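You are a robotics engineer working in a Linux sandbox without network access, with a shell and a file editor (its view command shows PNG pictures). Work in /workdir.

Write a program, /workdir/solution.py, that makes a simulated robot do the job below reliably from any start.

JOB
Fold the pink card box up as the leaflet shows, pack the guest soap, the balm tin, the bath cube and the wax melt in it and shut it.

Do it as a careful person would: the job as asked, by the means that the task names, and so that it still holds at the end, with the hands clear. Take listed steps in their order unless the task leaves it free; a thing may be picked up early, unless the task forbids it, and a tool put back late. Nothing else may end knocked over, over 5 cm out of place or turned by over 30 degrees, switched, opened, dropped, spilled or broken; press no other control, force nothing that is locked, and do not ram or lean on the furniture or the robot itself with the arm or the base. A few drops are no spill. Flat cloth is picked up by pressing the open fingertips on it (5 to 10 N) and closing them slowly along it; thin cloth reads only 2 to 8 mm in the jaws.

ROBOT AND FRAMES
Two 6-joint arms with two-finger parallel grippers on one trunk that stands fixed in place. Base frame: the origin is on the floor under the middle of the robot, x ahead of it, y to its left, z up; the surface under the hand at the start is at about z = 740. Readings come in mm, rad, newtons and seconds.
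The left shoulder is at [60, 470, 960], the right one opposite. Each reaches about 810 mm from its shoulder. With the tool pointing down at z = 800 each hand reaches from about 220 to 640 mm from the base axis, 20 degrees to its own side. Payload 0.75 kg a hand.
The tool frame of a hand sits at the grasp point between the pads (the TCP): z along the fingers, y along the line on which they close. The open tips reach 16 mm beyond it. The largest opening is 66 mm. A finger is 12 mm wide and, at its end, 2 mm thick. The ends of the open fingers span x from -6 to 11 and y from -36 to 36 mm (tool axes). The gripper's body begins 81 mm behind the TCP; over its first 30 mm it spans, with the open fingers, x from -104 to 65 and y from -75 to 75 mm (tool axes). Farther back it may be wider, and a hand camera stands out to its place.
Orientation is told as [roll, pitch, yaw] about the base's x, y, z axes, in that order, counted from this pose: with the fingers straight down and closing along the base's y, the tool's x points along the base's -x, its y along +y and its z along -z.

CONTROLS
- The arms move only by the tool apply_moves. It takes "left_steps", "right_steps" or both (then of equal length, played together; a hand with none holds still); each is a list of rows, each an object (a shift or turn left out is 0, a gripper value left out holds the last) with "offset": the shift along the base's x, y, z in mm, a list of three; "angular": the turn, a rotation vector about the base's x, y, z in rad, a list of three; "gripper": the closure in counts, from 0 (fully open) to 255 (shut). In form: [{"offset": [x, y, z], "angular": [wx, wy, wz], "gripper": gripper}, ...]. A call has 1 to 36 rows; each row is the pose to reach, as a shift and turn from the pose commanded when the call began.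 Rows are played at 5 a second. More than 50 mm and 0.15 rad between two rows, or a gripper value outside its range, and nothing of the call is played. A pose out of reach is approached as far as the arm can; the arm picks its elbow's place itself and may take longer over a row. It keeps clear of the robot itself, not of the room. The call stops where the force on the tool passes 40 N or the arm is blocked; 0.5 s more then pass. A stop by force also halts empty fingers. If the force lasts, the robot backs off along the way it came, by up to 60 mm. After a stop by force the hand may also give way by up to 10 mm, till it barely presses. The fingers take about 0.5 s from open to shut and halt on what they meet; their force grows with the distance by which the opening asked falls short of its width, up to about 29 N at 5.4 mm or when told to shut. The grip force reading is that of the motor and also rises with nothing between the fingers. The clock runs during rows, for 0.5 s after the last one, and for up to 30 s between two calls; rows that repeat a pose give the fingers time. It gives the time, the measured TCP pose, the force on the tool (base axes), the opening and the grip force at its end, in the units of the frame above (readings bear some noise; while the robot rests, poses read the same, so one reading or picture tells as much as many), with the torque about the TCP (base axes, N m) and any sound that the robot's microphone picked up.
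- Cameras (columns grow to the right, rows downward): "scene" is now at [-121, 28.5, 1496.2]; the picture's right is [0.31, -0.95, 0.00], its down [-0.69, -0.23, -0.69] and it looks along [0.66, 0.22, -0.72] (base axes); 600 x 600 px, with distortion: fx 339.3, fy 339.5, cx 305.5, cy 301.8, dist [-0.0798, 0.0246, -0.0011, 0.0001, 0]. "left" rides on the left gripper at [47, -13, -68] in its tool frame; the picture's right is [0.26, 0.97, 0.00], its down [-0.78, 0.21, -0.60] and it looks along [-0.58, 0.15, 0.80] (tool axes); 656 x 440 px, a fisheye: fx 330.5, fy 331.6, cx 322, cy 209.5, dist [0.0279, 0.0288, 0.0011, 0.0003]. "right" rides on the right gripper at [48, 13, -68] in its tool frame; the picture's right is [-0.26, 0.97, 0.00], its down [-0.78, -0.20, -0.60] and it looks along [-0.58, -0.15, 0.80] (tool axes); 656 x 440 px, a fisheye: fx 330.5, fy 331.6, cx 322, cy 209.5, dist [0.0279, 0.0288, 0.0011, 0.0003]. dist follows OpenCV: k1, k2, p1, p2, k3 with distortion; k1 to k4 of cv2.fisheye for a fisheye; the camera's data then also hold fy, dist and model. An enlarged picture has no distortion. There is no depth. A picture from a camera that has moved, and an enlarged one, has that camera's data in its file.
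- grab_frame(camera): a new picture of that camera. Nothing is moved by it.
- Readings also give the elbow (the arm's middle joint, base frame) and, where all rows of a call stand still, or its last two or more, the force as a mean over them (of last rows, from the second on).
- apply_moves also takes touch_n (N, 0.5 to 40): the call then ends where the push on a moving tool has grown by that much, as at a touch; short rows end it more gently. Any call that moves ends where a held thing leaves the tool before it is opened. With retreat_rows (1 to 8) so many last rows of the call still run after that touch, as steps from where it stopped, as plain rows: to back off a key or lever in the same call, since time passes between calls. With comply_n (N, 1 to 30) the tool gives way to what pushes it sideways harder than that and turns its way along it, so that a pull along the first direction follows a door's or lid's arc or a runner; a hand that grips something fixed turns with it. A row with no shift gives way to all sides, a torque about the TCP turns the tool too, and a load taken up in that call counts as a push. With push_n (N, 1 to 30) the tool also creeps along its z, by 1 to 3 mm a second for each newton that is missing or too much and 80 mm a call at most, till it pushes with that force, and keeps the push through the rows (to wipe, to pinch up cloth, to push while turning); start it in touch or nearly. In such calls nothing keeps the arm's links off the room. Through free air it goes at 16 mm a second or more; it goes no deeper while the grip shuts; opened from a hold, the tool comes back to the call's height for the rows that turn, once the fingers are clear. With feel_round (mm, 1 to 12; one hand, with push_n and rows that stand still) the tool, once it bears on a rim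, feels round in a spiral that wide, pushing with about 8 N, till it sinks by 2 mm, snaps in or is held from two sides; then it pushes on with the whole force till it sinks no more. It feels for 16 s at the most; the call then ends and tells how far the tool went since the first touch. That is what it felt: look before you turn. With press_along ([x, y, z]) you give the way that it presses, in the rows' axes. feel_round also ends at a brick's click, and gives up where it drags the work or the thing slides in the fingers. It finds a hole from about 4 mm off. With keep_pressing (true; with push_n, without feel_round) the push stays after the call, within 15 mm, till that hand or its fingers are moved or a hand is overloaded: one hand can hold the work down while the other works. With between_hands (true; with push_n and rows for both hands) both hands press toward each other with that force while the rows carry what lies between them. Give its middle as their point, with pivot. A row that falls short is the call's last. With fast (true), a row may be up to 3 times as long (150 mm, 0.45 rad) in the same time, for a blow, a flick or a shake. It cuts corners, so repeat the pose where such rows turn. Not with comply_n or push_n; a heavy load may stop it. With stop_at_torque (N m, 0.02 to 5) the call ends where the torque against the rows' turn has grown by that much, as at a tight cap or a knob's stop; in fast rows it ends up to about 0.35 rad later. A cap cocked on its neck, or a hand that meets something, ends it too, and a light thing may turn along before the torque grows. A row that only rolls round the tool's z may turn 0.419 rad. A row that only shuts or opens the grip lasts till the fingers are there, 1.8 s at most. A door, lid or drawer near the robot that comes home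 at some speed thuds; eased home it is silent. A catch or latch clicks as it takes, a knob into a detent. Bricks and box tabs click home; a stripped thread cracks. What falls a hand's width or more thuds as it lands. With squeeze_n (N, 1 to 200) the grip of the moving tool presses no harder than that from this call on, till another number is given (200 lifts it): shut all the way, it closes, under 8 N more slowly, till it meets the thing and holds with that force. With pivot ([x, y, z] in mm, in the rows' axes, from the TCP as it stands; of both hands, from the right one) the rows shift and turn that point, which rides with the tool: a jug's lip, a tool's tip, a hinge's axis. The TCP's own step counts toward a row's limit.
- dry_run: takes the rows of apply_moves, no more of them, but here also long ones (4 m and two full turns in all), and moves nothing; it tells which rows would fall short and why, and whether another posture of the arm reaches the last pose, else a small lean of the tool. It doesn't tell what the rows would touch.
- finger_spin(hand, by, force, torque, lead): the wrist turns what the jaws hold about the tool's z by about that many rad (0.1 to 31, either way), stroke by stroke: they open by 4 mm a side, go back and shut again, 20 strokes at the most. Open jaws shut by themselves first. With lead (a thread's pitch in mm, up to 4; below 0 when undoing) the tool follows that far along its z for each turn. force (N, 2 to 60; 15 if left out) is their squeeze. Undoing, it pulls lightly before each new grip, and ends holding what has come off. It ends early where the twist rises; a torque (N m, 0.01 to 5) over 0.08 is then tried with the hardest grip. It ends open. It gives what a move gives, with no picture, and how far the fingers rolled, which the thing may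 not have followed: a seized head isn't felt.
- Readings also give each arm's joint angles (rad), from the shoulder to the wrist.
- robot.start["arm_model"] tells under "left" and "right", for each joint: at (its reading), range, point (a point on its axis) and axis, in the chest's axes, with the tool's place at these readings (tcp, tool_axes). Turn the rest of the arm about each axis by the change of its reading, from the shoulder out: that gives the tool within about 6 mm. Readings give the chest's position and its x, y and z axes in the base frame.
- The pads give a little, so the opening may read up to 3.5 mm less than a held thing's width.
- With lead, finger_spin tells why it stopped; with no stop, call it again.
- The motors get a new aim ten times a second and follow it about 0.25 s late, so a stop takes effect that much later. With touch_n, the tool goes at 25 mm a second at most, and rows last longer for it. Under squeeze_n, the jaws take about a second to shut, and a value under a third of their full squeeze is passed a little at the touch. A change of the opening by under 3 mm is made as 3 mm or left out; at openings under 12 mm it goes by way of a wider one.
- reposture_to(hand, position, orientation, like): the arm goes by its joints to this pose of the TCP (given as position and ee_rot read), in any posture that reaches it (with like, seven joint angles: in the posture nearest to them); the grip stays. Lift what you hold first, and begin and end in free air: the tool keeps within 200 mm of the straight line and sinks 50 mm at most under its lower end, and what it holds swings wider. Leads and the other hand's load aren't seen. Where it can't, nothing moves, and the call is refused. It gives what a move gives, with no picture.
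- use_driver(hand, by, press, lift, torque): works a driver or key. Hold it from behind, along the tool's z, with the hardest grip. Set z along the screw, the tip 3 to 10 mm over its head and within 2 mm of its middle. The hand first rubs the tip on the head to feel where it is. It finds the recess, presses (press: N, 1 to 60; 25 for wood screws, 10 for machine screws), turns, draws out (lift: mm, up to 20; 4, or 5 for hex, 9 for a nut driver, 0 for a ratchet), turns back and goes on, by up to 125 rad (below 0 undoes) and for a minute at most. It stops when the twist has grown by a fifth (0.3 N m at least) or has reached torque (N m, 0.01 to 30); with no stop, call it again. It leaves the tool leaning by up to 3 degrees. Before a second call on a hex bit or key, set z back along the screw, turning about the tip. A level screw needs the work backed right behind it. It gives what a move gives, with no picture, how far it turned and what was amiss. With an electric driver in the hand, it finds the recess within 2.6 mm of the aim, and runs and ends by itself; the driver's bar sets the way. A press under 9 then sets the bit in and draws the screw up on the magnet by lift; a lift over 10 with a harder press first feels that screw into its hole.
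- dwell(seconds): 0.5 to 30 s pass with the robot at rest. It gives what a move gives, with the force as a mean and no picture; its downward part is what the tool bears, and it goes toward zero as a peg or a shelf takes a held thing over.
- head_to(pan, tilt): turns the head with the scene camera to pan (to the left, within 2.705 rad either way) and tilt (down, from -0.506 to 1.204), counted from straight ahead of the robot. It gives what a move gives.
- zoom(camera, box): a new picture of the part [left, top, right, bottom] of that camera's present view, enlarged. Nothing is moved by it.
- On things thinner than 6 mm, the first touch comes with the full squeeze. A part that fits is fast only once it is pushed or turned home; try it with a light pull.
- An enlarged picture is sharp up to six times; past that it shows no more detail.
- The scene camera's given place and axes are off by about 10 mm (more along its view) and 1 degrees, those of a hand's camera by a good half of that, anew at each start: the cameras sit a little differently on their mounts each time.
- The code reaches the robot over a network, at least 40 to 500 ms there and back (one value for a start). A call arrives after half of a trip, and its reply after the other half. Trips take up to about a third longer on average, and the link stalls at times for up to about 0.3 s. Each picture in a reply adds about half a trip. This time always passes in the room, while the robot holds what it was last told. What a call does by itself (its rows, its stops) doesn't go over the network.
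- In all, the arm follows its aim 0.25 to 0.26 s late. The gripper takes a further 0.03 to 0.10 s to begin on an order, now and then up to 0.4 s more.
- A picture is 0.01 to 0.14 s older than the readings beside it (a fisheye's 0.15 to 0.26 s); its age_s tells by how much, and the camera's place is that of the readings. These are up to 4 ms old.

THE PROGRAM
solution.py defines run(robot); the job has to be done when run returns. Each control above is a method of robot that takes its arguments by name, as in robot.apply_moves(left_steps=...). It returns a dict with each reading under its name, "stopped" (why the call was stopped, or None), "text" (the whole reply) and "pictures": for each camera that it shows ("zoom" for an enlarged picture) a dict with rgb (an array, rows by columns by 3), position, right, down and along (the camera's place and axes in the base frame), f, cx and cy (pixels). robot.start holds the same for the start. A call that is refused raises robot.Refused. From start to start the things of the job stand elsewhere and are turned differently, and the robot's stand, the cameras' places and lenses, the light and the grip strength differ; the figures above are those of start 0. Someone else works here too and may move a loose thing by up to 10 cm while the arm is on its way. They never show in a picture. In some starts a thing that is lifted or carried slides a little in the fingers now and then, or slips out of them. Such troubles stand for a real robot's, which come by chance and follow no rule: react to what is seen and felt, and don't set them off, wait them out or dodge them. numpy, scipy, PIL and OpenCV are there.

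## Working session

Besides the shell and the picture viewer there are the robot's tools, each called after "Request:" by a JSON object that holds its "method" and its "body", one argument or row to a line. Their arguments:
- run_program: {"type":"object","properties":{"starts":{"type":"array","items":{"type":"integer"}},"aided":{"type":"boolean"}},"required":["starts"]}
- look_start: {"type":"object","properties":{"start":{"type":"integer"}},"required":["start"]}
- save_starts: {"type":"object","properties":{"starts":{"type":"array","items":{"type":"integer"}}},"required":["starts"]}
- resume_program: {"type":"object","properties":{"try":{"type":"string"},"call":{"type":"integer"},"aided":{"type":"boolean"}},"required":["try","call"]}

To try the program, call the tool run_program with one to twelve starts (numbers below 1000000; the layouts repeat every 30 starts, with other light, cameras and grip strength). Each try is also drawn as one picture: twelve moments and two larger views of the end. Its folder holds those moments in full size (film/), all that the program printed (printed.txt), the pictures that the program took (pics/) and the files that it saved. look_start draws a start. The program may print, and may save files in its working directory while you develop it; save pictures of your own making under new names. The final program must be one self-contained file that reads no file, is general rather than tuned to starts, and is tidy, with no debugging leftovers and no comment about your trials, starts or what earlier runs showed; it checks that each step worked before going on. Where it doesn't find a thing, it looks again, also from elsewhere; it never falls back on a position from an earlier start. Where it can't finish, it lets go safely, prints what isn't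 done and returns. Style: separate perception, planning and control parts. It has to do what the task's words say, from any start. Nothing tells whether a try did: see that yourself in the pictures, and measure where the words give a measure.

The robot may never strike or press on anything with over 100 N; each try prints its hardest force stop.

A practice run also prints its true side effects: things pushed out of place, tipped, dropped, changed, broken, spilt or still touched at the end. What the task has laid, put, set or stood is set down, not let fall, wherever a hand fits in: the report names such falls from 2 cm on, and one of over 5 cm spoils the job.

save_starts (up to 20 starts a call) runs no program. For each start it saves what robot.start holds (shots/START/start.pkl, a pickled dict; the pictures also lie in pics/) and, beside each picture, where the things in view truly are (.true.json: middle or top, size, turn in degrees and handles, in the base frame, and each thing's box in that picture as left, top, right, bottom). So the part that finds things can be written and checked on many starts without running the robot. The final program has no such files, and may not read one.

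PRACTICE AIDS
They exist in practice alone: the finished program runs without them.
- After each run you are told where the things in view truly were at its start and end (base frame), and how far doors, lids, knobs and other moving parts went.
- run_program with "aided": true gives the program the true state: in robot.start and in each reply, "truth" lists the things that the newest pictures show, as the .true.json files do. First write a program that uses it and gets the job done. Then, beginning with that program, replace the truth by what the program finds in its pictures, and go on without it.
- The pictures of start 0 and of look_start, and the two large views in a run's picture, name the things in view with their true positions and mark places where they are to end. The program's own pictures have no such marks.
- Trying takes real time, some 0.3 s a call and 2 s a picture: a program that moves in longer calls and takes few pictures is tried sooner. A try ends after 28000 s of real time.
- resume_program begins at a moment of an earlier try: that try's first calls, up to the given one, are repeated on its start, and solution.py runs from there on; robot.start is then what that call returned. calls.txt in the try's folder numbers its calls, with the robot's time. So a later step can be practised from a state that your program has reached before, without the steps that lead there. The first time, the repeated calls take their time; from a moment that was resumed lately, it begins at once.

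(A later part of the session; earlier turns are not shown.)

```bash
cd /workdir; cat job.py
```

```text
from vision import *
from plan import *
from core import Motion
'## Control: moves on the carton'
class Hands:
    """Moves that most steps of the job are made of."""
    def __init__(s,robot):
        s.motion=Motion(robot); s.move=s.motion.move; s.arms=s.motion.arms; s.plan=Planner(s.arms); s.eyes=Eyes(robot,s.arms)
        s.carton=Carton((420,-60),0); s.holding={}; s.weight=0
    def look(s,expected=None):
        """Finds the carton anew; the creases that are named have just been moved to about these angles."""
        expected=expected or {}; spans={name:sorted((angle,s.carton.angles[name])) for name,angle in expected.items()}
        s.carton=s.eyes.track(s.carton.bent(expected),{name:(low-15,high+20) for name,(low,high) in spans.items()})
        return s.carton
    def inspect(s,hand,expected):
        """Looks at the crease that is named first, again with the hand out of the way if that hides it."""
        s.look(expected)
        if s.eyes.tracker.doubt[next(iter(expected))]>6: s.park(hand); s.look(expected)
    def travel(s,**goals):
        """Through free air, over the top of the carton, to these poses."""
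        for hand in goals: s.holding.pop(hand,None)
        lifts={hand:s.plan.route(hand,goal,s.carton,goals.get(OTHER[hand]) or s.arms[OTHER[hand]].goal()) for hand,goal in goals.items()}
        rising={hand:[shifted(s.arms[hand].goal(),lifts[hand][0]*UP)] for hand in goals if lifts[hand][0]}
        sinking={hand:[goal] for hand,goal in goals.items() if lifts[hand][1]}
        if rising: s.move(**rising,step=45)
        s.motion.go(**{hand:shifted(goal,lifts[hand][1]*UP) for hand,goal in goals.items()})
        if sinking: s.move(**sinking)
    def park(s,*hands):
        away=[hand for hand in hands if np.linalg.norm(s.arms[hand].goal()[0]-PARKED[hand][0])>40]
        if away: s.travel(**{hand:(*PARKED[hand],s.arms[hand].opening) for hand in away})
    def hold_floor(s,hand,places,force,avoid=(),headroom=70,slip=10):
        """The fingertips keep the base down till the hand is moved again."""
        if s.holding.get(hand)==places: return
        before=s.carton; spots=before.at('base',[(*place,0) for place in places])
        pose=s.plan.press(hand,spots,force,[before.raised_parts(),*avoid],headroom)
        s.travel(**{hand:shifted(pose,25*UP)}); s.move(**{hand:[pose,pose]},force={hand:[0*UP,-force*UP]},step=12)
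        s.holding[hand]=places; s.weight=force
        if not s.look().is_near(before,slip,5): raise Setback('the carton has moved')
    def work(s,hand,path,loads,step):
        """A stroke whose sideways push is taken up by the hand that holds the base."""
        holder=OTHER[hand]; reactions=[-s.weight*UP-load*[0.6,0.6,0] for load in loads]
        s.move(**{hand:path,holder:[s.arms[holder].goal()]},force={hand:loads,holder:reactions},step=step)
    def make_sure_of_grip(s,hand,thickness=5):
        """Jaws halt at their first touch, so they are shut again till only card is between them."""
        arm=s.arms[hand]; pose=arm.goal()
        for _ in range(3):
            if arm.width>thickness: s.move(**{hand:[opened(pose,arm.width+3),pose]},wait=1)
        log('    grip',hand,arm.width,'lag %.1f'%arm.lag())
        if not 1<arm.width<thickness+4: raise Setback('the jaws missed the card')
    def pinch(s,hand,ready,shut=None,thickness=5):
        """The jaws come to the ready pose along their fingers, and shut there or on the way to another pose."""
        closing=[between(ready,shut,t) for t in shares(5)] if shut else [opened(ready,0)]
        s.travel(**{hand:backed(ready,45)}); s.move(**{hand:[ready,ready,*closing]},step=15,wait=2)
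        s.make_sure_of_grip(hand,thickness)
    def let_go(s,hand):
        pose=opened(s.arms[hand].goal(),s.arms[hand].width+20); s.holding.pop(hand,None)
        s.move(**{hand:[pose,pose,backed(pose,45)]},step=20,squeeze_n=200)
    def carry(s,goal,step,force=None,**poses):
        """The carton goes along with the hands."""
        stops=[s.carton.toward(goal,t) for t in shares(4)]
        s.move(**{hand:[carried(pose,s.carton,stop) for stop in stops] for hand,pose in poses.items()},step=step,force=force,wait=1)
        s.carton=stops[-1]
    def seesaw(s):
        """The right hand presses the raised lid down, which lifts the rest; gives its poses on the way back."""
        carton=s.carton; spot=on_panel('lid',122); low=s.plan.press('right',[carton.bent({'lid':0,'back wall':0}).at('lid',spot)],5)
        high=touching(carton.at('lid',spot)+HALF_CARD*UP,low[1])
        s.travel(right=shifted(high,15*UP)); s.move(right=[high,low],step=8,wait=1)
        if s.look({'base':9,'lid':11,'back wall':-2}).angles['base']<4: raise Setback('the blank did not rise')
        return [between(low,shifted(high,10*UP),t) for t in shares(8)]
    def take_edge(s,hand,fork,lowering):
        """The jaws close on the lifted edge while the other hand lowers the blank."""
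        path=fork.approach(s.carton); s.carton=s.carton.tilted(0); shut=fork.pose(fork.bent(s.carton,fork.start))
        s.travel(**{hand:path[0]}); s.move(**{hand:path[1:]},step=12)
        s.move(**{hand:[between(path[-1],shut,t) for t in shares(len(lowering))],OTHER[hand]:lowering},wait=1)
        s.make_sure_of_grip(hand)
    def get_clear(s):
        """Both hands let go of the card, back off and leave the view free."""
        for hand in HANDS:
            for action in (s.park,) if hand in s.holding else (s.let_go,s.park):
                with suppress(Setback): action(hand)
'## The job, step by step'
class Unfinished(Exception):
    """A step could not be done."""
class Job(Hands):
    station,leeway=None,55
    def achieve(s,what,step,measure,wanted,least,tries=3):
        """Repeats a step till the measure is as wanted; the job cannot go on with less than the least."""
        for _ in range(tries):
            if measure()>=wanted: return
            try: step(); s.leeway=55
            except Setback as setback:
                log('  !! SETBACK',setback)
                if isinstance(setback,OutOfReach): s.plan.shun_latest()
                s.start_afresh(); s.leeway=20
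        if measure()<least: raise Unfinished(what)
    def start_afresh(s):
        s.get_clear()
        try:
            if s.eyes.room: s.carton=s.eyes.track(s.carton.tilted(0),{name:(-60,100) for name in PANELS if name not in s.eyes.fixed})
        except Setback: raise Unfinished('finding the carton again') from None
    def bend(s,names,step,wanted,least,tries=3):
        s.achieve('folding the '+' and '.join(names),partial(s.at_station,step),lambda:sum(s.carton.angles_of(names)),wanted,least,tries)
    def off_station(s):
        goal=s.station[0]
        return np.linalg.norm(s.carton.place-goal.place)+3*abs(wrap(s.carton.yaw-goal.yaw))
    def bring_to(s,goal,mover):
        s.station=goal,mover
        s.achieve('moving the carton into reach',partial(mover,goal),lambda:-s.off_station(),-15,-35,tries=6)
    def at_station(s,step):
        """A carton that has been pushed away is brought back first, with less leeway after a setback."""
        if s.off_station()>s.leeway: s.bring_to(*s.station)
        step()
    def survey(s):
        """Finds the blank and the room, and learns the errors of the arms and cameras from the blank's outline."""
        s.park(*HANDS); s.carton,rough_room=s.eyes.first_look(); s.plan.obstacles=rough_room.obstacles; sightings=[]
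        for hand in HANDS:
            seen=[]
            for pose in s.plan.tour(hand,s.carton):
                if len(seen)<6: s.travel(**{hand:pose}); seen+=s.eyes.sight(hand,s.carton)
            s.park(hand); sightings+=seen
        s.carton=s.eyes.settle(sightings,s.carton); s.plan.obstacles=s.eyes.room.obstacles
    def slide_blank(s,goal):
        """Two fingertips drag the blank, as far apart as it still lies flat."""
        blank=s.carton; goal,poses=s.plan.slide(blank,goal,s.eyes.room.edge)
        s.travel(**{hand:shifted(pose,25*UP) for hand,pose in poses.items()})
        s.move(**{hand:[pose,pose] for hand,pose in poses.items()},force=dict.fromkeys(HANDS,[0*UP,-13*UP]),step=12)
        s.carry(goal,10,{hand:6.5*unit(carried(pose,blank,goal)[0]-pose[0])-13*UP for hand,pose in poses.items()},**poses)
        s.move(**{hand:[shifted(s.arms[hand].goal(),40*UP)] for hand in HANDS}); s.look()
    def raise_lid(s):
        """A lid that stands off the table is the handle by which the rest of the blank is lifted."""
        if 'right' in s.holding: s.park('right')
        s.hold_floor('left',[(-10,-112),(-10,-100),(-10,-92)],20)
        rest=s.carton.angles['lid']; (beside,touch,*lift),loads=s.plan.scoop(s.carton); inward=s.carton.axes[:,1]
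        s.travel(right=shifted(beside,20*UP)); s.move(right=[beside],force={'right':loads[0]},step=8)
        s.move(right=[touch],force={'right':loads[1]},step=4); s.move(right=lift,force={'right':loads[2:]},step=45,wait=2)
        s.move(right=lift[-2:3:-1],force={'right':loads[2]},step=25); s.move(right=[shifted(lift[4],-30*inward)])
        s.look({'lid':min(rest+13,24),'back wall':s.carton.angles['back wall']})
    def lift_front(s):
        if s.carton.angles['lid']<11: s.raise_lid()
        s.park('left')
        return s.seesaw()
    def turn_side(s,hand,fork):
        s.move(**{hand:fork.arc(s.carton,fork.start,108)},step=15,wait=1); s.move(**{hand:fork.arc(s.carton,108,56)},step=20)
        s.look({fork.name:56,'lid':20,'base':0}); s.carton=s.carton.tilted(0)
    def raise_sides(s):
        """The left hand folds the far side and lifts the blank by it, so that the right hand gets under the near one."""
        raised=s.carton.bent({'far side':56}).tilted(22)
        if s.carton.angles['far side']<35:
            lowering=s.lift_front(); far=s.plan.fork('left',s.carton,'far side',[60],(45,52,58),108,[raised])
            s.take_edge('left',far,lowering); s.park('right'); s.turn_side('left',far)
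        else:
            far=s.plan.fork('left',s.carton,'far side',[60],[56],56,[raised]); s.pinch('left',far.pose(s.carton,40))
        level=s.carton.bent({'far side':56})
        s.move(left=[far.pose(level.tilted(22*t)) for t in shares(3)],step=20,wait=1)
        s.carton=level.tilted(s.look({'base':22,'lid':20}).angles['base']); near=s.plan.fork('right',s.carton,'near side',(25,45),(45,52,58),108)
        s.take_edge('right',near,[far.pose(level.tilted(22-22*t)) for t in shares(8)])
        s.let_go('left'); s.park('left'); s.turn_side('right',near); s.let_go('right'); s.look({'near side':53})
    def hold_for_sides(s):
        s.hold_floor('right',[(0,-55),(0,-45)],21,[s.carton.at('base',box_points((-150,150),(0,100),(100,200)))])
    def press_side(s,name):
        s.hold_for_sides(); path,loads=s.plan.side(s.carton,name)
        s.travel(left=path[0]); s.work('left',path[1:],loads,12); s.motion.insist('left',path[-1],loads[-1],28)
        back=path[-2:len(path)//3:-1]; s.work('left',back+[shifted(back[-1],45*UP)],[0*UP],20)
        s.inspect('left',{name:90,**{ear:-38 for ear in PANELS if PANELS[ear][0]==name}})
    def swing_ear(s,hand,name,last):
        path,loads=s.plan.ear(hand,s.carton,name,last); s.pinch(hand,opened(path[0],30))
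        s.move(**{hand:path[1:-5]},force={hand:loads[1:-5]},step=15,stop_at_torque=0.9); s.move(**{hand:path[-5:]},step=15)
        s.let_go(hand); s.inspect(hand,{name:0.52*last})
    def fold_front_ear(s,name):
        s.hold_for_sides(); s.swing_ear('left',name,150)
    def hold_for_front(s):
        s.hold_floor('right',[(0,-45),(0,-56)],25,[s.carton.at('base',box_points((-100,100),(-25,100),(95,300)))],slip=20)
    def crease_front(s):
        """Breaks the creases of the front, the wall top's most of all, so that the tabs will sink into their slots."""
        lowering=s.lift_front(); states=through(FRONT_CREASING,12)
        fork=s.plan.fork('left',s.carton,'inner wall',[0],[52],100,[s.carton.tilted(0).bent_to(FRONT,key) for key in FRONT_CREASING[1:-1]])
        s.take_edge('left',fork,lowering); s.carton=s.carton.bent_to(FRONT,states[0]).bent({'lid':18,'back wall':0})
        s.hold_for_front(); fork.measure_depth(s.carton,s.arms['left'].goal())
        loads=[s.carton.axes@[0,-back,-down] for *_,back,down in states]
        s.move(left=[fork.pose(s.carton.bent_to(FRONT,state)) for state in states],force={'left':loads},step=15,wait=1)
        s.let_go('left'); s.look(dict(zip(FRONT,(20,48,6))))
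    def stand_front(s):
        s.hold_for_front(); path,loads=s.plan.stand(s.carton)
        s.travel(left=backed(path[0],35)); s.work('left',path+path[-1:],loads+loads[-1:],12); spy(s)
        back=path[len(path)//3]; s.work('left',[back,backed(back,35)],[0*UP],20); s.look(dict(zip(FRONT,(46,48,6))))
    def clicks(s): return s.motion.heard.count('click')
    def roll_front(s):
        """Rolls the inner wall over the ears and closes the jaws on the double wall; gives the pose of that grip."""
        s.hold_for_front(); (ready,*path),loads=s.plan.roll(s.carton); arm=s.arms['left']; holder=[s.arms['right'].goal()]
        s.travel(left=ready)
        for stage,weight in enumerate([18]*7+[14,10]):
            part=slice(2*stage,2*stage+2)
            s.motion.persist(left=path[part],right=holder,force={'left':loads[part],'right':-weight*UP},step=12)
            if stage==4:
                s.look(dict(zip(FRONT,(90,62,max(s.carton.angles['inner wall'],33)))))
                if sum(s.carton.angles_of(FRONT))<162: raise Setback('the finger slipped off the inner wall')
        for _ in range(4):
            s.motion.persist(left=[opened(path[-1],arm.width+3),opened(path[-1],0)],force={'left':loads[-1]},wait=2)
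            if arm.width<10.5: break
        log('    width',arm.width); spy(s)
        if not 6.5<arm.width<15: raise Setback('the inner wall did not roll in')
        return shifted(path[-1],1.5*s.carton.axes[:,1],0)
    def take_front(s,goal):
        """The left hand takes the double wall, in a way that lets it carry the box to the goal."""
        pose=s.plan.wall_grip(s.carton,goal); s.pinch('left',opened(pose,40),thickness=11)
        return pose
    def press_wall_home(s,pose):
        """Till the tabs click: a light grip lets the inner wall slide down, and a firm one that rocks draws it down."""
        move=s.motion.persist; leaning_out,leaning_in=rocking(s.carton,pose)
        for _ in range(4):
            if s.clicks(): break
            move(left=[pose],force={'left':-8*UP},wait=1,squeeze_n=9); move(left=[shifted(pose,-3*UP)],force={'left':-20*UP},wait=3)
            log('    width',s.arms['left'].width,s.motion.heard); spy(s)
            if s.clicks(): break
            move(left=[opened(pose,14),opened(leaning_out,14),opened(leaning_out,14),leaning_out],wait=3,squeeze_n=200)
            move(left=[between(leaning_out,leaning_in,0.5),leaning_in],force={'left':-10*UP},wait=2); spy(s)
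        s.move(left=[opened(pose,40),opened(pose,40),shifted(pose,60*UP,40)],squeeze_n=200)
    def lock_front(s):
        rolled=sum(s.carton.angles_of(FRONT))>235
        if rolled: s.park('right')
        s.press_wall_home(s.take_front(s.carton) if rolled else s.roll_front())
        s.carton=s.carton.bent_to(CORNERS,[90]*4)
        if sum(s.look(LOCKED).angles_of(FRONT))>235: s.carton=s.carton.bent(LOCKED)
    def close_front(s):
        s.motion.heard=''; s.achieve('locking the front wall',partial(s.at_station,s.lock_front),s.clicks,1,1,tries=6)
        s.carton=s.carton.bent(LOCKED).bent_to(CORNERS,[90]*4); s.eyes.fixed|={*FRONT,*CORNERS}
    def move_box(s,goal):
        """The left hand takes the box by its front wall and sets it at the goal."""
        s.park('right'); s.take_front(goal)
        s.carry(goal,20,left=s.arms['left'].goal()); s.let_go('left'); s.look()
    def fold_back_ear(s,name):
        """The other hand keeps the back wall down."""
        hand,aside=('left',1) if 'near' in name else ('right',-1); s.park(*HANDS)
        swept=[hand_points(pose) for pose in s.plan.ear(hand,s.carton,name,162)[0]]
        s.hold_floor(OTHER[hand],[(aside*across,-122) for across in (20,35,50)],22,swept,headroom=0); s.swing_ear(hand,name,162)
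    def hold_for_back(s):
        s.hold_floor('left',[(0,-45),(0,-35)],20,[s.carton.bent_to(BACK,(75,17)).surface(['lid'])])
    def raise_back(s,with_flap):
        s.hold_for_back(); (ready,shut,*path),loads=s.plan.pull(s.carton,with_flap)
        s.travel(right=shifted(ready,-45*s.carton.frame('flap')[0][:,1])); s.move(right=[ready],step=15)
        s.move(right=[between(ready,shut,t) for t in shares(6)],wait=1); s.make_sure_of_grip('right')
        s.move(right=path,force={'right':loads},step=25); s.let_go('right')
        s.look(dict(zip(BACK,(27,25,50 if with_flap else s.carton.angles['flap']))))
    def fold_wing(s,name,whole):
        if s.carton.angles[name]<35 and sum(s.carton.angles_of(BACK[:2]))<35: s.raise_back(False)
        s.hold_for_back(); (ready,shut,*path),loads=s.plan.wing(s.carton,name,whole); s.pinch('right',ready,shut)
        peak=np.linalg.norm(loads,axis=1).argmax()+1
        for part in (slice(peak),slice(peak,None)): s.move(right=path[part],force={'right':loads[part]},step=15,wait=2)
        s.let_go('right')
        s.inspect('right',{name:88,'back wall':3,'lid':6} if whole else {name:56,'lid':s.carton.angles['lid']})
    def packed(s):
        """The treats that lie on the floor of the box."""
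        return [name for name,(foot,_) in s.eyes.treats.items() if (np.abs(s.carton.local('base',foot)[:2])<(80,62)).all()]
    def transfer(s,name):
        arm=s.arms['left']; treats=s.eyes.treats; pick,put=s.plan.transfer(s.carton,name,treats)
        s.travel(left=shifted(pick,45*UP)); foot=treats[name][0]
        if not s.eyes.spot_treats([name],foot,40,least=0.6) or np.linalg.norm(treats[name][0]-foot)>8: raise Setback(f'the {name} has moved')
        pick=shifted(pick,treats[name][0]-foot)
        s.move(left=[shifted(pick,30*UP),pick],step=14); s.move(left=[opened(pick,0)],wait=4,squeeze_n=16); log('    held',name,arm.width)
        if arm.width<14: raise Setback(f'the jaws missed the {name}')
        put=opened(put,arm.width+11)
        s.move(left=[shifted(pick,75*UP,0)],step=35); s.motion.go(left=shifted(put,75*UP,0))
        s.move(left=[shifted(put,12*UP,0)],step=25); s.move(left=[shifted(put,-UP,0)],step=5); log('    put',arm.width,arm.lag())
        s.move(left=[put,put,put,shifted(put,70*UP)],squeeze_n=200)
        treats[name]=s.carton.at('base',[*SLOTS[name],HALF_CARD]),s.carton.yaw
    def find_treats(s):
        """With the scene camera, and with the left hand's for those that are hidden from it."""
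        s.park(*HANDS); s.eyes.find_treats(s.look())
        for share in (0,1,0.5):
            missing=[name for name in TREATS if name not in s.eyes.treats]; place=s.carton.centre+share*(s.eyes.room.tray-s.carton.centre)
            if missing: s.travel(left=s.plan.overlook(place,s.carton)); s.eyes.spot_treats(missing,place,150)
    def pack(s):
        """Treats that have come to lie in another one's slot are set right first."""
        s.find_treats(); inside=s.packed(); outside=[name for name in s.eyes.treats if name not in inside]
        for name in inside:
            place=s.carton.local('base',s.eyes.treats[name][0])[:2]
            if any(np.linalg.norm(place-SLOTS[other])<50 for other in outside): s.transfer(name)
        for name in outside: s.transfer(name)
        s.find_treats()
    def shut(s):
        """The right hand swings the lid over and then backs the box, while the left hand tucks the flap in."""
        s.eyes.fixed|=set(PANELS)-set(BACK)
        carton=s.carton; ahead=carton.axes[:,1]; holding,way=s.plan.tuck(carton); (first,*path),loads=s.plan.swing(carton)
        s.travel(left=shifted(holding,25*UP),right=backed(first,115)); s.move(left=[holding],right=[backed(first,50)],step=15)
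        s.move(left=[holding],right=[first],force={'left':-18*UP},step=20)
        s.move(left=[holding],right=path,force={'left':[-18*UP-(load@ahead)*ahead for load in loads],'right':loads},step=15)
        carton=s.look({'back wall':89,'lid':63,'flap':44}); (touch,*tuck),(weight,*loads)=tuck_stroke(carton,*way); out=shifted(holding,50*ahead+8*UP)
        s.move(left=[out,shifted(out,15*ahead+75*UP),shifted(touch,25*UP)],right=path[-1:],force={'right':ahead-5*UP},step=25)
        s.move(left=[touch],force={'left':weight},step=9)
        behind=pushing(carton.bent({'back wall':88}),'back wall',on_panel('back wall',38),path[-1][1])
        s.move(right=[shifted(path[-1],10*UP-10*ahead),shifted(behind,45*UP-25*ahead),shifted(behind,-15*ahead),behind],step=20)
        folded=np.argmin(loads@ahead)+1; backing=np.outer(np.maximum(4,-(loads@ahead)),ahead)
        s.move(left=tuck[:folded],right=[behind],force={'left':loads[:folded],'right':backing[:folded]},step=2,wait=2); spy(s)
        if s.arms['left'].lag()>12: raise Setback('the finger slipped off the flap')
        s.move(left=tuck[folded:],right=[behind],force={'left':loads[folded:],'right':backing[folded:]},step=4,wait=2); spy(s)
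        s.move(right=[shifted(behind,20*UP-30*ahead)],step=15); s.move(left=[shifted(tuck[-1],60*UP)],step=15)
        s.carton=carton.bent_to(BACK,(88,92,88)); s.park(*HANDS); s.look({'back wall':88,'lid':92})
    def steps(s):
        yield lambda:s.achieve('finding the blank',s.survey,lambda:bool(s.eyes.room),True,True)
        yield lambda:s.bring_to(front_station(s.eyes.room),s.slide_blank)
        yield lambda:s.bend(['lid'],s.raise_lid,20,16,tries=7)
        yield lambda:s.bend(['near side'],s.raise_sides,40,30,tries=4)
        for end in ('near','far'): yield lambda:s.bend([end+' side'],partial(s.press_side,end+' side'),82,78)
        for end in ('near','far'): yield lambda:s.bend([end+' front ear'],partial(s.fold_front_ear,end+' front ear'),66,55)
        yield lambda:s.bend(FRONT,s.crease_front,45,35,tries=4)
        yield lambda:s.bend(FRONT[:1],s.stand_front,36,25)
        yield s.close_front
        yield lambda:s.bring_to(back_station(s.eyes.room),s.move_box)
        for end in ('near','far'): yield lambda:s.bend([end+' back ear'],partial(s.fold_back_ear,end+' back ear'),77,70)
        yield lambda:s.park('right')
        yield lambda:s.bend(BACK[:2],partial(s.raise_back,False),40,35)
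        yield lambda:s.bend(['far wing'],partial(s.fold_wing,'far wing',False),42,35)
        for end in ('near','far'): yield lambda:s.bend([end+' wing'],partial(s.fold_wing,end+' wing',True),83,78)
        yield lambda:s.bend(BACK,partial(s.raise_back,True),72,62)
        yield lambda:s.achieve('packing the treats',partial(s.at_station,s.pack),lambda:len(s.packed()),4,4,tries=7)
        yield lambda:s.bend(BACK[:2],s.shut,173,170)
def run(robot):
    job=Job(robot)
    try:
        for step in job.steps(): step()
    except (Unfinished,Setback,robot.Refused) as trouble:
        job.get_clear(); print(f'Not done: {trouble}, and all that comes after it.')
def spy(s): pass
```

```bash
cd /workdir; cat vision.py tracker.py
```

```text
from carton import *
'## Perception: pictures'
def blurred(image,sigma): return cv2.GaussianBlur(image.astype(np.float32),(0,0),sigma)
def sample(image,pixels):
    """Image values at (column, row) places; 0 outside the image."""
    return map_coordinates(image,pixels.reshape(-1,2).T[::-1],order=1).reshape(pixels.shape[:-1])
def given_camera(picture): return np.array([picture[key] for key in ('right','down','along')]).T,np.array(picture['position'])
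class View:
    """A picture, the axes and position of its camera, and where it shows pink card (1), something else (-1) or the dark robot (0)."""
    def __init__(s,picture,camera=None):
        s.picture=picture; s.axes,s.position=s.camera=camera or given_camera(picture)
        s.rgb=blurred(picture['rgb'],0.8); red,green,blue=cv2.split(s.rgb); bright=np.percentile(red,90)
        s.pink=(red+blue-2*green)/(red+green+blue+30); s.colour=(red+blue-2*green)*200/bright
        dark=(red<0.28*bright)|((red<0.5*bright)&(red-blue<0.1*bright))
        dark=cv2.morphologyEx(dark.astype(np.uint8),cv2.MORPH_OPEN,np.ones((5,5)))
        s.clear=1-cv2.dilate(dark,np.ones((7,7))).astype(np.float32)
        s.card=np.where(blue>red,-1,np.clip((s.pink-0.035)/0.03,-1,1))*s.clear
    def project(s,points,camera=None):
        axes,position=camera or s.camera; picture=s.picture; lens=picture.get('dist')
        x,y,z=np.moveaxis((np.asarray(points,float)-position)@axes,-1,0)
        if picture.get('model')=='fisheye':
            radius=np.hypot(x,y)+1e-9; angle=np.arctan2(radius,z); scale=angle*np.polyval([*lens[::-1],1],angle**2)/radius
        else:
            scale=1/np.maximum(z,1)
            if lens is not None: scale=scale*np.polyval([lens[1],lens[0],1],np.minimum((x*x+y*y)*scale**2,3))
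        return np.stack([picture['f']*x*scale+picture['cx'],picture.get('fy',picture['f'])*y*scale+picture['cy']],-1)
    def against(s,wood):
        """Brightness and hue (two logarithms), both relative to the colour of the table."""
        red,green,blue=cv2.split((s.rgb+4)/np.float32(wood+4))
        return green,np.dstack([np.log(red/green),np.log(blue/green)])
def lowered(view,points,by):
    """The points that look the same but lie this much lower."""
    rays=points-view.position
    return points-by*rays/rays[...,2:]
class TopView:
    """A square grid on a level plane, on which shapes are sought."""
    def __init__(s,view,middle,reach,cell,z):
        span=np.arange(-reach,reach+cell/2,cell); s.cell=cell
        s.points=np.stack(np.meshgrid(middle[0]+span,middle[1]+span,[z],indexing='ij'),-1)[:,:,0]; s.pixels=view.project(s.points)
    def of(s,image): return sample(image,s.pixels).astype(np.float32)
    def stamp(s,outlines,yaw,radius):
        half=int(radius/s.cell); shape=np.zeros((2*half+1,)*2,np.uint8)
        for outline in outlines:
            corners=(np.array(outline)@spin(yaw)[:2,:2].T)[:,::-1]/s.cell+half
            cv2.fillPoly(shape,[np.int32(corners*16)],1,shift=4)
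        return shape.astype(np.float32)
    def best_match(s,layers,yaws):
        """The score, place and yaw at which the layers' images agree most with their templates."""
        best=(-np.inf,None,None)
        for yaw in yaws:
            scores=sum(cv2.matchTemplate(image,template,cv2.TM_CCORR) for image,template in layers(yaw))
            _,score,_,(column,row)=cv2.minMaxLoc(scores); half=(len(s.points)-len(scores))//2
            if score>best[0]: best=(score,s.points[row+half,column+half],float(yaw))
        return best
def ringed(shape,width):
    """A template that counts for a shape and against the ring round it."""
    template=2*shape-cv2.dilate(shape,np.ones((2*width+1,)*2))
    return template/np.abs(template).sum()
def along_lines(corners,gap):
    """Points on a polyline in a panel, each with the line's direction."""
    corners=np.pad(np.array(corners,float),((0,0),(0,1))); points,ways=[],[]
    for a,b in zip(corners,corners[1:]):
        count=int(np.linalg.norm(b-a)/gap); points+=[a+(b-a)*(i+0.5)/count for i in range(count)]; ways+=[unit(b-a)]*count
    return np.reshape(points,(-1,3)),np.reshape(ways,(-1,3))
'## Perception: the flat blank as a target for calibration'
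HALF_RIM=[[(0,188.3),(35,188.3),(37,191.2),(69,191.2),(71,188.3),(92,188.3),(94,132.5),(97.5,132.5),(97.5,82)],
 [(99.5,80),(99.5,138),(136.5,138),(146,118.5),(146,78.2),(147.7,78.2),(147.7,-78.2),(146,-78.2),(146,-116),(136,-136),(99.5,-136),(99.5,-80)],
 [(96.5,-82),(96.5,-132.6),(92,-132.6)],
 [(93,-139),(102,-141.5),(112,-149),(123,-163),(135.5,-186),(135.5,-262),(92,-278),(92,-285.7),(87,-285.7),(76.5,-327.6),(0,-327.6)],
 [(35,73),(72,73),(72,77.3),(35,77.3),(35,73)]]
'# How large the errors of an arm tend to be.'
ERROR_SPREAD=np.array([1,1,1,2.5,2.5,5,.7,.7,.7,4,4,4,.4,.4,.4,3,3,3])
def blank_rim(blank):
    """Points on the rim of the flat blank's upper face, and the ways outward and along at each."""
    points,ways=(np.vstack(part) for part in zip(*[along_lines(line,4.3) for line in HALF_RIM]))
    points,outward,ways=(np.vstack([half,half*[-1,1,1]]) for half in (points,np.cross(UP,ways),ways))
    return blank.at('base',points+HALF_CARD*UP),outward@blank.axes.T,ways@blank.axes.T
def find_carton(view,carton,reach,turns):
    """The carton, shifted and turned to where it best matches the pink of the view, and how well it does (up to 1)."""
    level=TABLE+2*HALF_CARD; top=TopView(view,carton.place,reach+350,4,level)
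    table=np.percentile(top.of(np.clip(view.pink,-0.1,0.1)+1-view.clear)[87:-87,87:-87],10)
    image=top.of(blurred(np.clip((view.pink-np.clip(table,-0.08,-0.03)-0.065)/0.04,-1,1)*view.clear,0.7))
    def layers(yaw):
        outlines=[lowered(view,face,face[:,2:]-level)[:,:2]-carton.place for face in carton.moved(carton.place,yaw).faces(view.position)]
        return [(image,ringed(top.stamp(outlines,0,350),3))]
    score,place,yaw=top.best_match(layers,carton.yaw+turns)
    return carton.moved(place,wrap(yaw)),score
def rim_in_view(view,camera,points,outward,along):
    """The pixels of points on a rim, and the rim's normals there."""
    pixels,ahead,outside=view.project([points,points+0.5*along,points+0.5*outward],camera)
    normals=(ahead-pixels)[:,::-1]*[-1,1]; normals*=np.where(((outside-pixels)*normals).sum(1)<0,-1,1)[:,None]
    return pixels,normals/np.linalg.norm(normals,axis=1)[:,None]
def find_rim(view,pixels,normals,reach,against_card=False):
    """Where the pink ends near each pixel, or dips if card lies behind; how sharply it does; and whether the place is in the open."""
    offsets=np.arange(-reach-2,reach+2.01,0.5); lines=pixels[:,None]+normals[:,None]*offsets[:,None]
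    profiles=np.mean([sample(view.colour,lines+aside*normals[:,None,::-1]*[-1,1]) for aside in (-1.5,0,1.5)],0)
    drop=np.where(np.reshape(against_card,(-1,1)),8*gaussian_filter1d(profiles,2.5,axis=1,order=2),-2*gaussian_filter1d(profiles,1.5,axis=1,order=1))
    peak=(drop*np.exp(-0.5*(offsets/reach)**2))[:,5:-5].argmax(1)+5
    before,top,after=(drop[np.arange(len(pixels)),peak+k] for k in (-1,0,1))
    found=pixels+normals*(offsets[peak]+0.5*np.clip(0.5*(before-after)/(before-2*top+after-1e-6),-1,1))[:,None]
    return found,top,np.min([sample(view.clear,found+k*normals) for k in (-3,0,3)],0)>0.9
def moved_along(camera,old,new):
    """The camera that sees the new blank as this one sees the old."""
    R=new.axes@old.axes.T
    return R@camera[0],new.centre+R@(camera[1]-old.centre)
def sight_blank(view,blank):
    """The camera that lays the blank's rim on the picture and the weights of its six values, or None if the rim does not fit."""
    seen,_=find_carton(view,blank,60,np.arange(-9,10,1.5)); camera=moved_along(view.camera,seen,blank); rim=blank_rim(blank)
    def changed(by): return turn(by[:3]/100)@camera[0],camera[1]+by[3:]
    def misses(by): return np.r_[((view.project(rim[0],changed(by))-found)*normals).sum(1)[usable],by*0.01*reach]
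    for reach in (20,12,7,4,3,3):
        pixels,normals=rim_in_view(view,camera,*rim); found,drop,clear=find_rim(view,pixels,normals,reach); usable=clear&(drop>4)
        fit=least_squares(misses,np.zeros(6),loss='cauchy',f_scale=max(0.4,reach/6),max_nfev=15); camera=changed(fit.x)
    if (np.abs(fit.fun[:-6])<1).sum()<max(70,0.75*usable.sum()): return None
    spread=np.linalg.inv(fit.jac.T@fit.jac)+np.diag([0.01]*3+[0.1]*3)
    return camera,np.linalg.cholesky(np.linalg.inv(spread)).T
def calibrate(arms,sightings,blank):
    """Sets each arm's errors so that its camera stands where the sightings put it, and tells where the blank lies then."""
    def unpack(x): return dict(zip(HANDS,x[3:].reshape(2,-1)*ERROR_SPREAD)),Carton(blank.place+x[:2],blank.yaw+x[2])
    def misses(x):
        errors,placed=unpack(x); parts=[]
        for hand,q,picture,(axes,position),weights in sightings:
            model=moved_along(arms[hand].camera(picture,q,errors[hand]),placed,blank)
            parts.append(weights@np.r_[100*turn_vector(model[0]@axes.T),model[1]-position])
        return np.concatenate([*parts,x[3:]])
    while min(sum(sighting[0]==hand for sighting in sightings) for hand in HANDS)>=4:
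        fit=least_squares(misses,np.zeros(3+2*len(ERROR_SPREAD)),loss='soft_l1',ftol=1e-4)
        worst=np.abs(fit.fun[:6*len(sightings)]).reshape(-1,6).max(1); log('  calibration',worst)
        if worst.max()<5:
            errors,placed=unpack(fit.x)
            for hand in HANDS: arms[hand].errors=errors[hand]
            return placed
        del sightings[worst.argmax()]
    raise Setback('the hand cameras did not see the blank well')
'## Perception: the room and the treats'
'# The middle and the spread of each hue.'
HUES={'white':((-0.14,0.31),0.17),'tray':((0.16,0.12),0.25),'guest soap':((0.3,0.95),0.4),'balm tin':((-0.14,0.31),0.17),'bath cube':((-1.1,0.25),0.6),'wax melt':((0.03,-0.7),0.4)}
def likeness(hue,name):
    middle,spread=HUES[name]
    return np.clip(2.5-2*np.linalg.norm(hue-middle,axis=2)/spread,0,1)
def table_colour(view,blank):
    """The colour round the flat blank."""
    points,outward,_=blank_rim(blank); pixels=view.project(points+20*outward); pixels=pixels[sample(view.card,pixels)<-0.9]
    return np.array([np.percentile(sample(channel,pixels),60) for channel in cv2.split(view.rgb)])
def patches(mask):
    """For each cell of the mask, the size of the patch that it is a part of."""
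    _,labels,stats,_=cv2.connectedComponentsWithStats(mask.astype(np.uint8))
    return stats[labels,cv2.CC_STAT_AREA]*(labels>0)
class Room:
    """The table's near edge, the tray, the foot of the leaning leaflet, and points on what the hands must keep off."""
    def __init__(s,view,blank):
        top=TopView(view,(500,0),700,5,TABLE); x,y,_=np.moveaxis(top.points,-1,0)
        light,hue=view.against(table_colour(view,blank)); brightness=top.of(light)
        table=(brightness>0.58)&(top.of(np.linalg.norm(hue,axis=2))<0.14)
        share=(table|(top.of(view.card)>0.5))[:,abs(y[0])<400].mean(1)
        s.edge=x[(np.convolve(share,[1]*8+[-1]*8,'same')*(x[:,0]<400)).argmax(),0]
        brown=np.where(brightness<0.72,top.of(likeness(hue,'tray'))*(brightness>0.22),-1)*(x>s.edge)*(x<800)
        _,middle,s.tray_yaw=top.best_match(lambda yaw:[(np.float32(brown),ringed(top.stamp([rectangle(*TRAY)],yaw,200),4))],range(0,180,2))
        s.tray=lowered(view,middle,-8); s.tray_right=(s.tray[1]+rectangle(*TRAY)@spin(s.tray_yaw)[1,:2]).min()
        white=patches(cv2.morphologyEx(np.uint8((top.of(likeness(hue,'white'))>0.5)&(brightness>0.8)&(x>s.edge)),cv2.MORPH_CLOSE,np.ones((3,3))))
        sheet=white==white.max(); s.leaflet=x[sheet].min(); span=y[sheet&(x<s.leaflet+80)]; s.span=span.min(),span.max()
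        leaflet=[(s.leaflet+0.65*rise,along,TABLE+rise) for rise in range(0,280,14) for along in sweep(*s.span,14)]
        known=(s.off_tray(top.points)<35)|(blank.distance(top.points)<25)|s.at_leaflet(top.points,90)
        other=patches(cv2.morphologyEx(np.uint8(~table&~known&(x>s.edge+20)&(x<900)),cv2.MORPH_OPEN,np.ones((3,3))))>150
        s.obstacles=np.vstack([leaflet,*[top.points[::3,::3][other[::3,::3]]+rise*UP for rise in (25,55,85)]])
    def at_leaflet(s,points,aside):
        return (points[...,0]>s.leaflet-10)&(points[...,1]>s.span[0]-aside)&(points[...,1]<s.span[1]+aside)
    def off_tray(s,points):
        """How far outside the tray's rim the points lie."""
        return (np.abs((points-s.tray)@spin(s.tray_yaw))[...,:2]-np.divide(TRAY,2)).max(-1)
def find_treat(view,wood,room,name,middle,reach,least=1.05):
    """The point that a treat stands on and its yaw, from its colour and its white label, or None."""
    length,width,height=TREATS[name]; top=TopView(view,middle,reach+45,1.5,TRAY_FLOOR+height); light,hue=view.against(wood)
    free=~room.at_leaflet(lowered(view,top.points,TRAY_FLOOR+height-TABLE),15)
    maps={kind:free*top.of(likeness(hue,kind)*np.clip(5*light-(2.5 if kind in ('white','balm tin') else 0.5),0,1)) for kind in ('white',*TREATS)}
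    foreign=sum(image for kind,image in maps.items() if kind not in (name,'balm tin'))
    def layers(yaw):
        label=top.stamp([rectangle(0.76*length,0.7*width)],yaw,45); face=top.stamp([top_of(name)],yaw,45)
        frame,ring=face-label,cv2.dilate(face,np.ones((7,7)))-face
        return [(np.maximum(maps['white'],0.6*maps[name]),label/label.sum()),(maps[name],frame/frame.sum()),(foreign,-ring/ring.sum())]
    score,place,yaw=top.best_match(layers,[0] if name=='balm tin' else range(0,180,4)); log('    treat',name,place,yaw,'%.2f'%score)
    if score<least: return None
    return lowered(view,place,0 if room.off_tray(place)<0 else TRAY_FLOOR-TABLE)-height*UP,yaw
exec(open('/workdir/tracker.py').read())
'## Perception: the cameras'
class Eyes:
    """Takes the pictures and keeps what was learnt from them."""
    def __init__(s,robot,arms):
        s.robot,s.arms=robot,arms; s.room=None; s.treats={}; s.wood={}; s.fixed={'base'}
    def picture(s,camera): return s.robot.grab_frame(camera=camera)['pictures'][camera]
    def close_view(s,points,border):
        """The scene camera's picture, enlarged round the points."""
        pixels=s.wide.project(points); limits=np.array(s.wide.rgb.shape[1::-1])
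        scale=s.wide.picture['f']/950; size=int(np.clip(np.ptp(pixels,axis=0).max()+2*border*scale,520*scale,limits.min()))
        left,top=map(int,np.clip((pixels.min(0)+pixels.max(0)-size)/2,0,limits-size))
        picture=s.robot.zoom(camera='scene',box=[left,top,left+size,top+size])['pictures']['zoom']
        return View(picture,s.wide.camera)
    def register(s,blank):
        """Sets the scene camera so that it sees the flat blank in this place."""
        sighting=sight_blank(s.close_view(blank_rim(blank)[0],60),blank)
        if not sighting: raise Setback('the outline of the blank was not found')
        s.wide=View(s.wide.picture,sighting[0])
    def first_look(s):
        """The blank and the room, to within a few centimetres."""
        for pan in (0.05,-0.3,0.4):
            s.robot.head_to(pan=pan,tilt=0.87); s.wide=View(s.picture('scene'))
            blank,score=find_carton(s.wide,Carton((420,-60),0),240,np.arange(-180,180,3))
            if score>0.4:
                s.register(blank)
                return blank,Room(s.wide,blank)
        raise Setback('the blank is not in sight')
    def sight(s,hand,blank):
        view=View(s.picture(hand)); sighting=sight_blank(view,blank)
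        return [(hand,s.arms[hand].q,view.picture,*sighting)] if sighting else []
    def settle(s,sightings,blank):
        """Calibrates all three cameras, if the blank has lain still, and gives its true place."""
        rim=blank_rim(blank)[0]; before=s.wide.project(rim); s.register(blank)
        if np.abs(s.wide.project(rim)-before).max()>0.6: raise Setback('the blank has moved')
        colours=[table_colour(View(picture,camera),blank) for hand,_,picture,camera,_ in sightings if hand=='left']
        placed=calibrate(s.arms,sightings,blank); s.wide=View(s.wide.picture,moved_along(s.wide.camera,blank,placed))
        s.wood={'scene':table_colour(s.wide,placed),'left':np.median(colours,0)}; s.room=Room(s.wide,placed)
        return placed
    def track(s,expected,loose):
        """Looks for the carton where it is expected, then round that place, and then all over the table."""
        for reach,turns in ((0,0),(130,40),(330,180)):
            start=find_carton(s.close_view(expected.surface(),1.3*reach),expected,reach,sweep(-turns,turns,4))[0] if reach else expected
            s.tracker=Tracker(s.close_view(start.surface(),45),start,loose,s.fixed); carton=s.tracker.fit(start)
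            if s.tracker.share>(0.6 if reach else 0.86): return carton
        raise Setback('the carton cannot be made out')
    def find_treats(s,carton):
        """On the tray, in the box or near them."""
        s.treats={}; places=np.vstack([s.room.tray+np.outer((-150,150),spin(s.room.tray_yaw)[:,0]),carton.surface(['base'])])
        middle=(places.min(0)+places.max(0))/2
        for border in (70,220):
            view=s.close_view(places,border)
            for name in TREATS:
                found=s.treats.get(name) or find_treat(view,s.wood['scene'],s.room,name,middle,np.abs(places-middle).max()+border)
                if found: s.treats[name]=found
            if len(s.treats)==len(TREATS): break
    def spot_treats(s,names,middle,reach,**options):
        """With the left hand's camera; tells whether they were all found."""
        arm=s.arms['left']; picture=s.picture('left'); view=View(picture,arm.camera(picture,arm.q))
        found={name:find_treat(view,s.wood['left'],s.room,name,middle,reach,**options) for name in names}
        s.treats.update({name:place for name,place in found.items() if place})
        return all(found.values())
'## Perception: the carton as it is being folded'
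def panel_rims():
    """Points on the rims of all panels in the flat blank, the ways outward and along at each, and its panel's number."""
    parts=[]
    for number,(*_,outline) in enumerate(PANELS.values()):
        points,along=along_lines(outline+outline[:1],5); sense=np.sign(cv2.contourArea(np.float32(outline),True))
        parts.append((points,sense*np.cross(along,UP),along,np.full(len(points),number)))
    return [np.concatenate(part) for part in zip(*parts)]
RIM,RIM_OUTWARD,RIM_ALONG,RIM_PANEL=panel_rims()
def panel_map():
    """The number of the panel at each half millimetre of the flat blank, or -1."""
    numbers=np.full((1400,1400),-1,np.int16)
    for number,(*_,outline) in enumerate(PANELS.values()): cv2.fillPoly(numbers,[np.int32(np.round(2*np.array(outline)[:,::-1]+700))],number)
    return numbers
PANEL_MAP=panel_map()
def panel_at(places): return PANEL_MAP[tuple(np.moveaxis(np.clip(2*places[...,:2]+700.5,0,1399).astype(int),-1,0))]
RIM_IS_CUT=panel_at(RIM+1.2*RIM_OUTWARD)<0
def stacked_frames(carton): return [np.array(part) for part in zip(*map(carton.frame,PANELS))]
def placed(carton,points,numbers):
    turns,shifts=stacked_frames(carton)
    return np.einsum('nij,nj->ni',turns[numbers],points)+shifts[numbers]
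class Rims:
    """The parts of the panels' rims that a view must show: against the room, or as cut edges against other card."""
    def __init__(s,view,carton):
        turns,shifts=stacked_frames(carton); eyes=np.einsum('pi,pij->pj',view.position-shifts,turns)
        rays=placed(carton,RIM+3*RIM_OUTWARD,RIM_PANEL)-view.position; lengths=np.linalg.norm(rays,axis=1); rays=rays/lengths[:,None]@turns
        reaches=-eyes[:,2:]/rays[...,2]; hits=eyes[:,None]+reaches[...,None]*rays; rays=rays[RIM_PANEL,np.arange(len(RIM))]
        behind=np.where(panel_at(hits)==np.arange(len(PANELS))[:,None],reaches,np.inf).min(0)-lengths; outer=np.isinf(behind)
        over_slot=(abs(abs(hits[0,:,0])-53.5)<25)&(abs(hits[0,:,1]-75)<8)
        shown=outer|(RIM_IS_CUT&(behind>8)&((rays*RIM_OUTWARD).sum(1)<-0.5)&~over_slot)
        '# A cut edge is pink up to the face that is in sight, and a crease is round.'
        to_face=np.outer(outer*np.sign(eyes[RIM_PANEL,2]),UP); aside=np.cross(rays,RIM_ALONG); aside*=np.sign((aside*RIM_OUTWARD).sum(1))[:,None]
        s.points=(RIM+HALF_CARD*np.where(RIM_IS_CUT[:,None],to_face,aside))[shown]; s.panels,s.outer=RIM_PANEL[shown],outer[shown]
        ways=[np.einsum('nij,nj->ni',turns[s.panels],way[shown]) for way in (RIM_OUTWARD,RIM_ALONG)]
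        s.pixels,s.normals=rim_in_view(view,None,placed(carton,s.points,s.panels),*ways)
class Tracker:
    """Fits the carton's place and creases to a view, starting from what is expected of them.

    Loose creases have been moved and come with the range that they may be in; fixed ones cannot move."""
    def __init__(s,view,expected,loose,fixed):
        s.view,s.loose,s.fixed=view,loose,fixed; s.prior=s.values(expected)
        s.spread=np.array([20,20,6]+[15 if name in loose else 0.05 if name in fixed else 2.5 for name in PANELS])
        s.on_table=np.array([False]*3+[parent=='base' for parent,*_ in PANELS.values()])
    def values(s,carton): return np.array([*carton.place,carton.yaw,*carton.angles_of(PANELS)])
    def carton(s,values): return Carton(values[:2],values[2],dict(zip(PANELS,values[3:])))
    def score(s,values):
        """Counts the pink that the carton covers and the rims that are seen, against how unexpected its angles are."""
        carton=s.carton(values); rims=Rims(s.view,carton); mask=np.zeros(s.view.card.shape,np.uint8)
        for face in carton.faces(s.view.position): cv2.fillPoly(mask,[np.int32(16*s.view.project(face))],1,shift=4)
        profiles=sample(s.view.colour,rims.pixels+np.multiply.outer([-4,-1.5,0,1.5,4],rims.normals))
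        drop=np.where(rims.outer,profiles[0]-profiles[4],profiles[[0,4]].min(0)-profiles[1:4].min(0))
        seen=(np.clip(drop/16,0,1)-0.4)@sample(s.view.clear,rims.pixels)
        return cv2.sumElems(s.view.card*mask)[0]/80+seen-np.log1p(((values-s.prior)/s.spread)[3:]**2).sum()*1.5
    def refine(s,values,reaches):
        """Draws the rims to where the pink ends; notes how many points of each panel are in the open, and how many fit."""
        for reach in reaches:
            rims=Rims(s.view,s.carton(values)); found,drop,clear=find_rim(s.view,rims.pixels,rims.normals,reach,~rims.outer)
            def misses(values): return ((s.view.project(placed(s.carton(values),rims.points,rims.panels))-found)*rims.normals).sum(1)
            miss=misses(values); slopes=np.array([(misses(values+step)-miss)/0.01 for step in 0.01*np.eye(len(values))]).T
            scale=max(1,reach/4); step=np.zeros(len(values))
            for _ in range(8):
                weights=clear*np.clip(drop/4-0.5,0,1)/(1+((miss+slopes@step)/scale)**2)/(2*scale)**2
                pull=1/(s.spread**2+0.3*(values+step-s.prior)**2); table=50*(s.on_table&(values+step<0))
                information=slopes.T*weights@slopes+np.diag(pull+table)
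                step=np.linalg.solve(information,pull*(s.prior-values)-table*values-slopes.T*weights@miss)
            values=values+step
        fitting=clear&(drop>2.5)&(np.abs(miss+slopes@step)<2); s.doubt=dict(zip(PANELS,np.sqrt(np.diag(np.linalg.inv(information)))[3:]))
        s.astray=np.bincount(rims.panels,clear-2.*fitting,len(PANELS)); s.share=(fitting&rims.outer).sum()/max(60,(clear&rims.outer).sum())
        return values
    def rescan(s,values):
        """Tries other angles for the creases that have been moved and for the panels that are not where they should be."""
        moved=np.array([0,0,0]+[name in s.loose for name in PANELS])
        if moved.sum()>1: values=max([values]+[np.where(moved,share*s.prior,values) for share in np.linspace(0,1,21)],key=s.score)
        for number,name in enumerate(PANELS):
            if name in s.loose or (name not in s.fixed and s.astray[number]>4):
                step=np.eye(len(values))[3+number]; long_lever=name in ('base',*BACK[:2])
                first,last=np.maximum(s.loose.get(name,values@step+(-40,40)),-2 if long_lever else -60)
                values=max([values]+[values+(angle-values@step)*step for angle in sweep(first,last,2 if long_lever else 4)],key=s.score)
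        return values
    def fit(s,start):
        values=s.refine(s.values(start),(10,6,4))
        for _ in range(2):
            scanned=s.rescan(values); settled=np.abs(scanned-values).max()<2; values=s.refine(scanned,(4,3) if settled else (8,5,4,3))
            if settled: break
        return s.carton(values)
```

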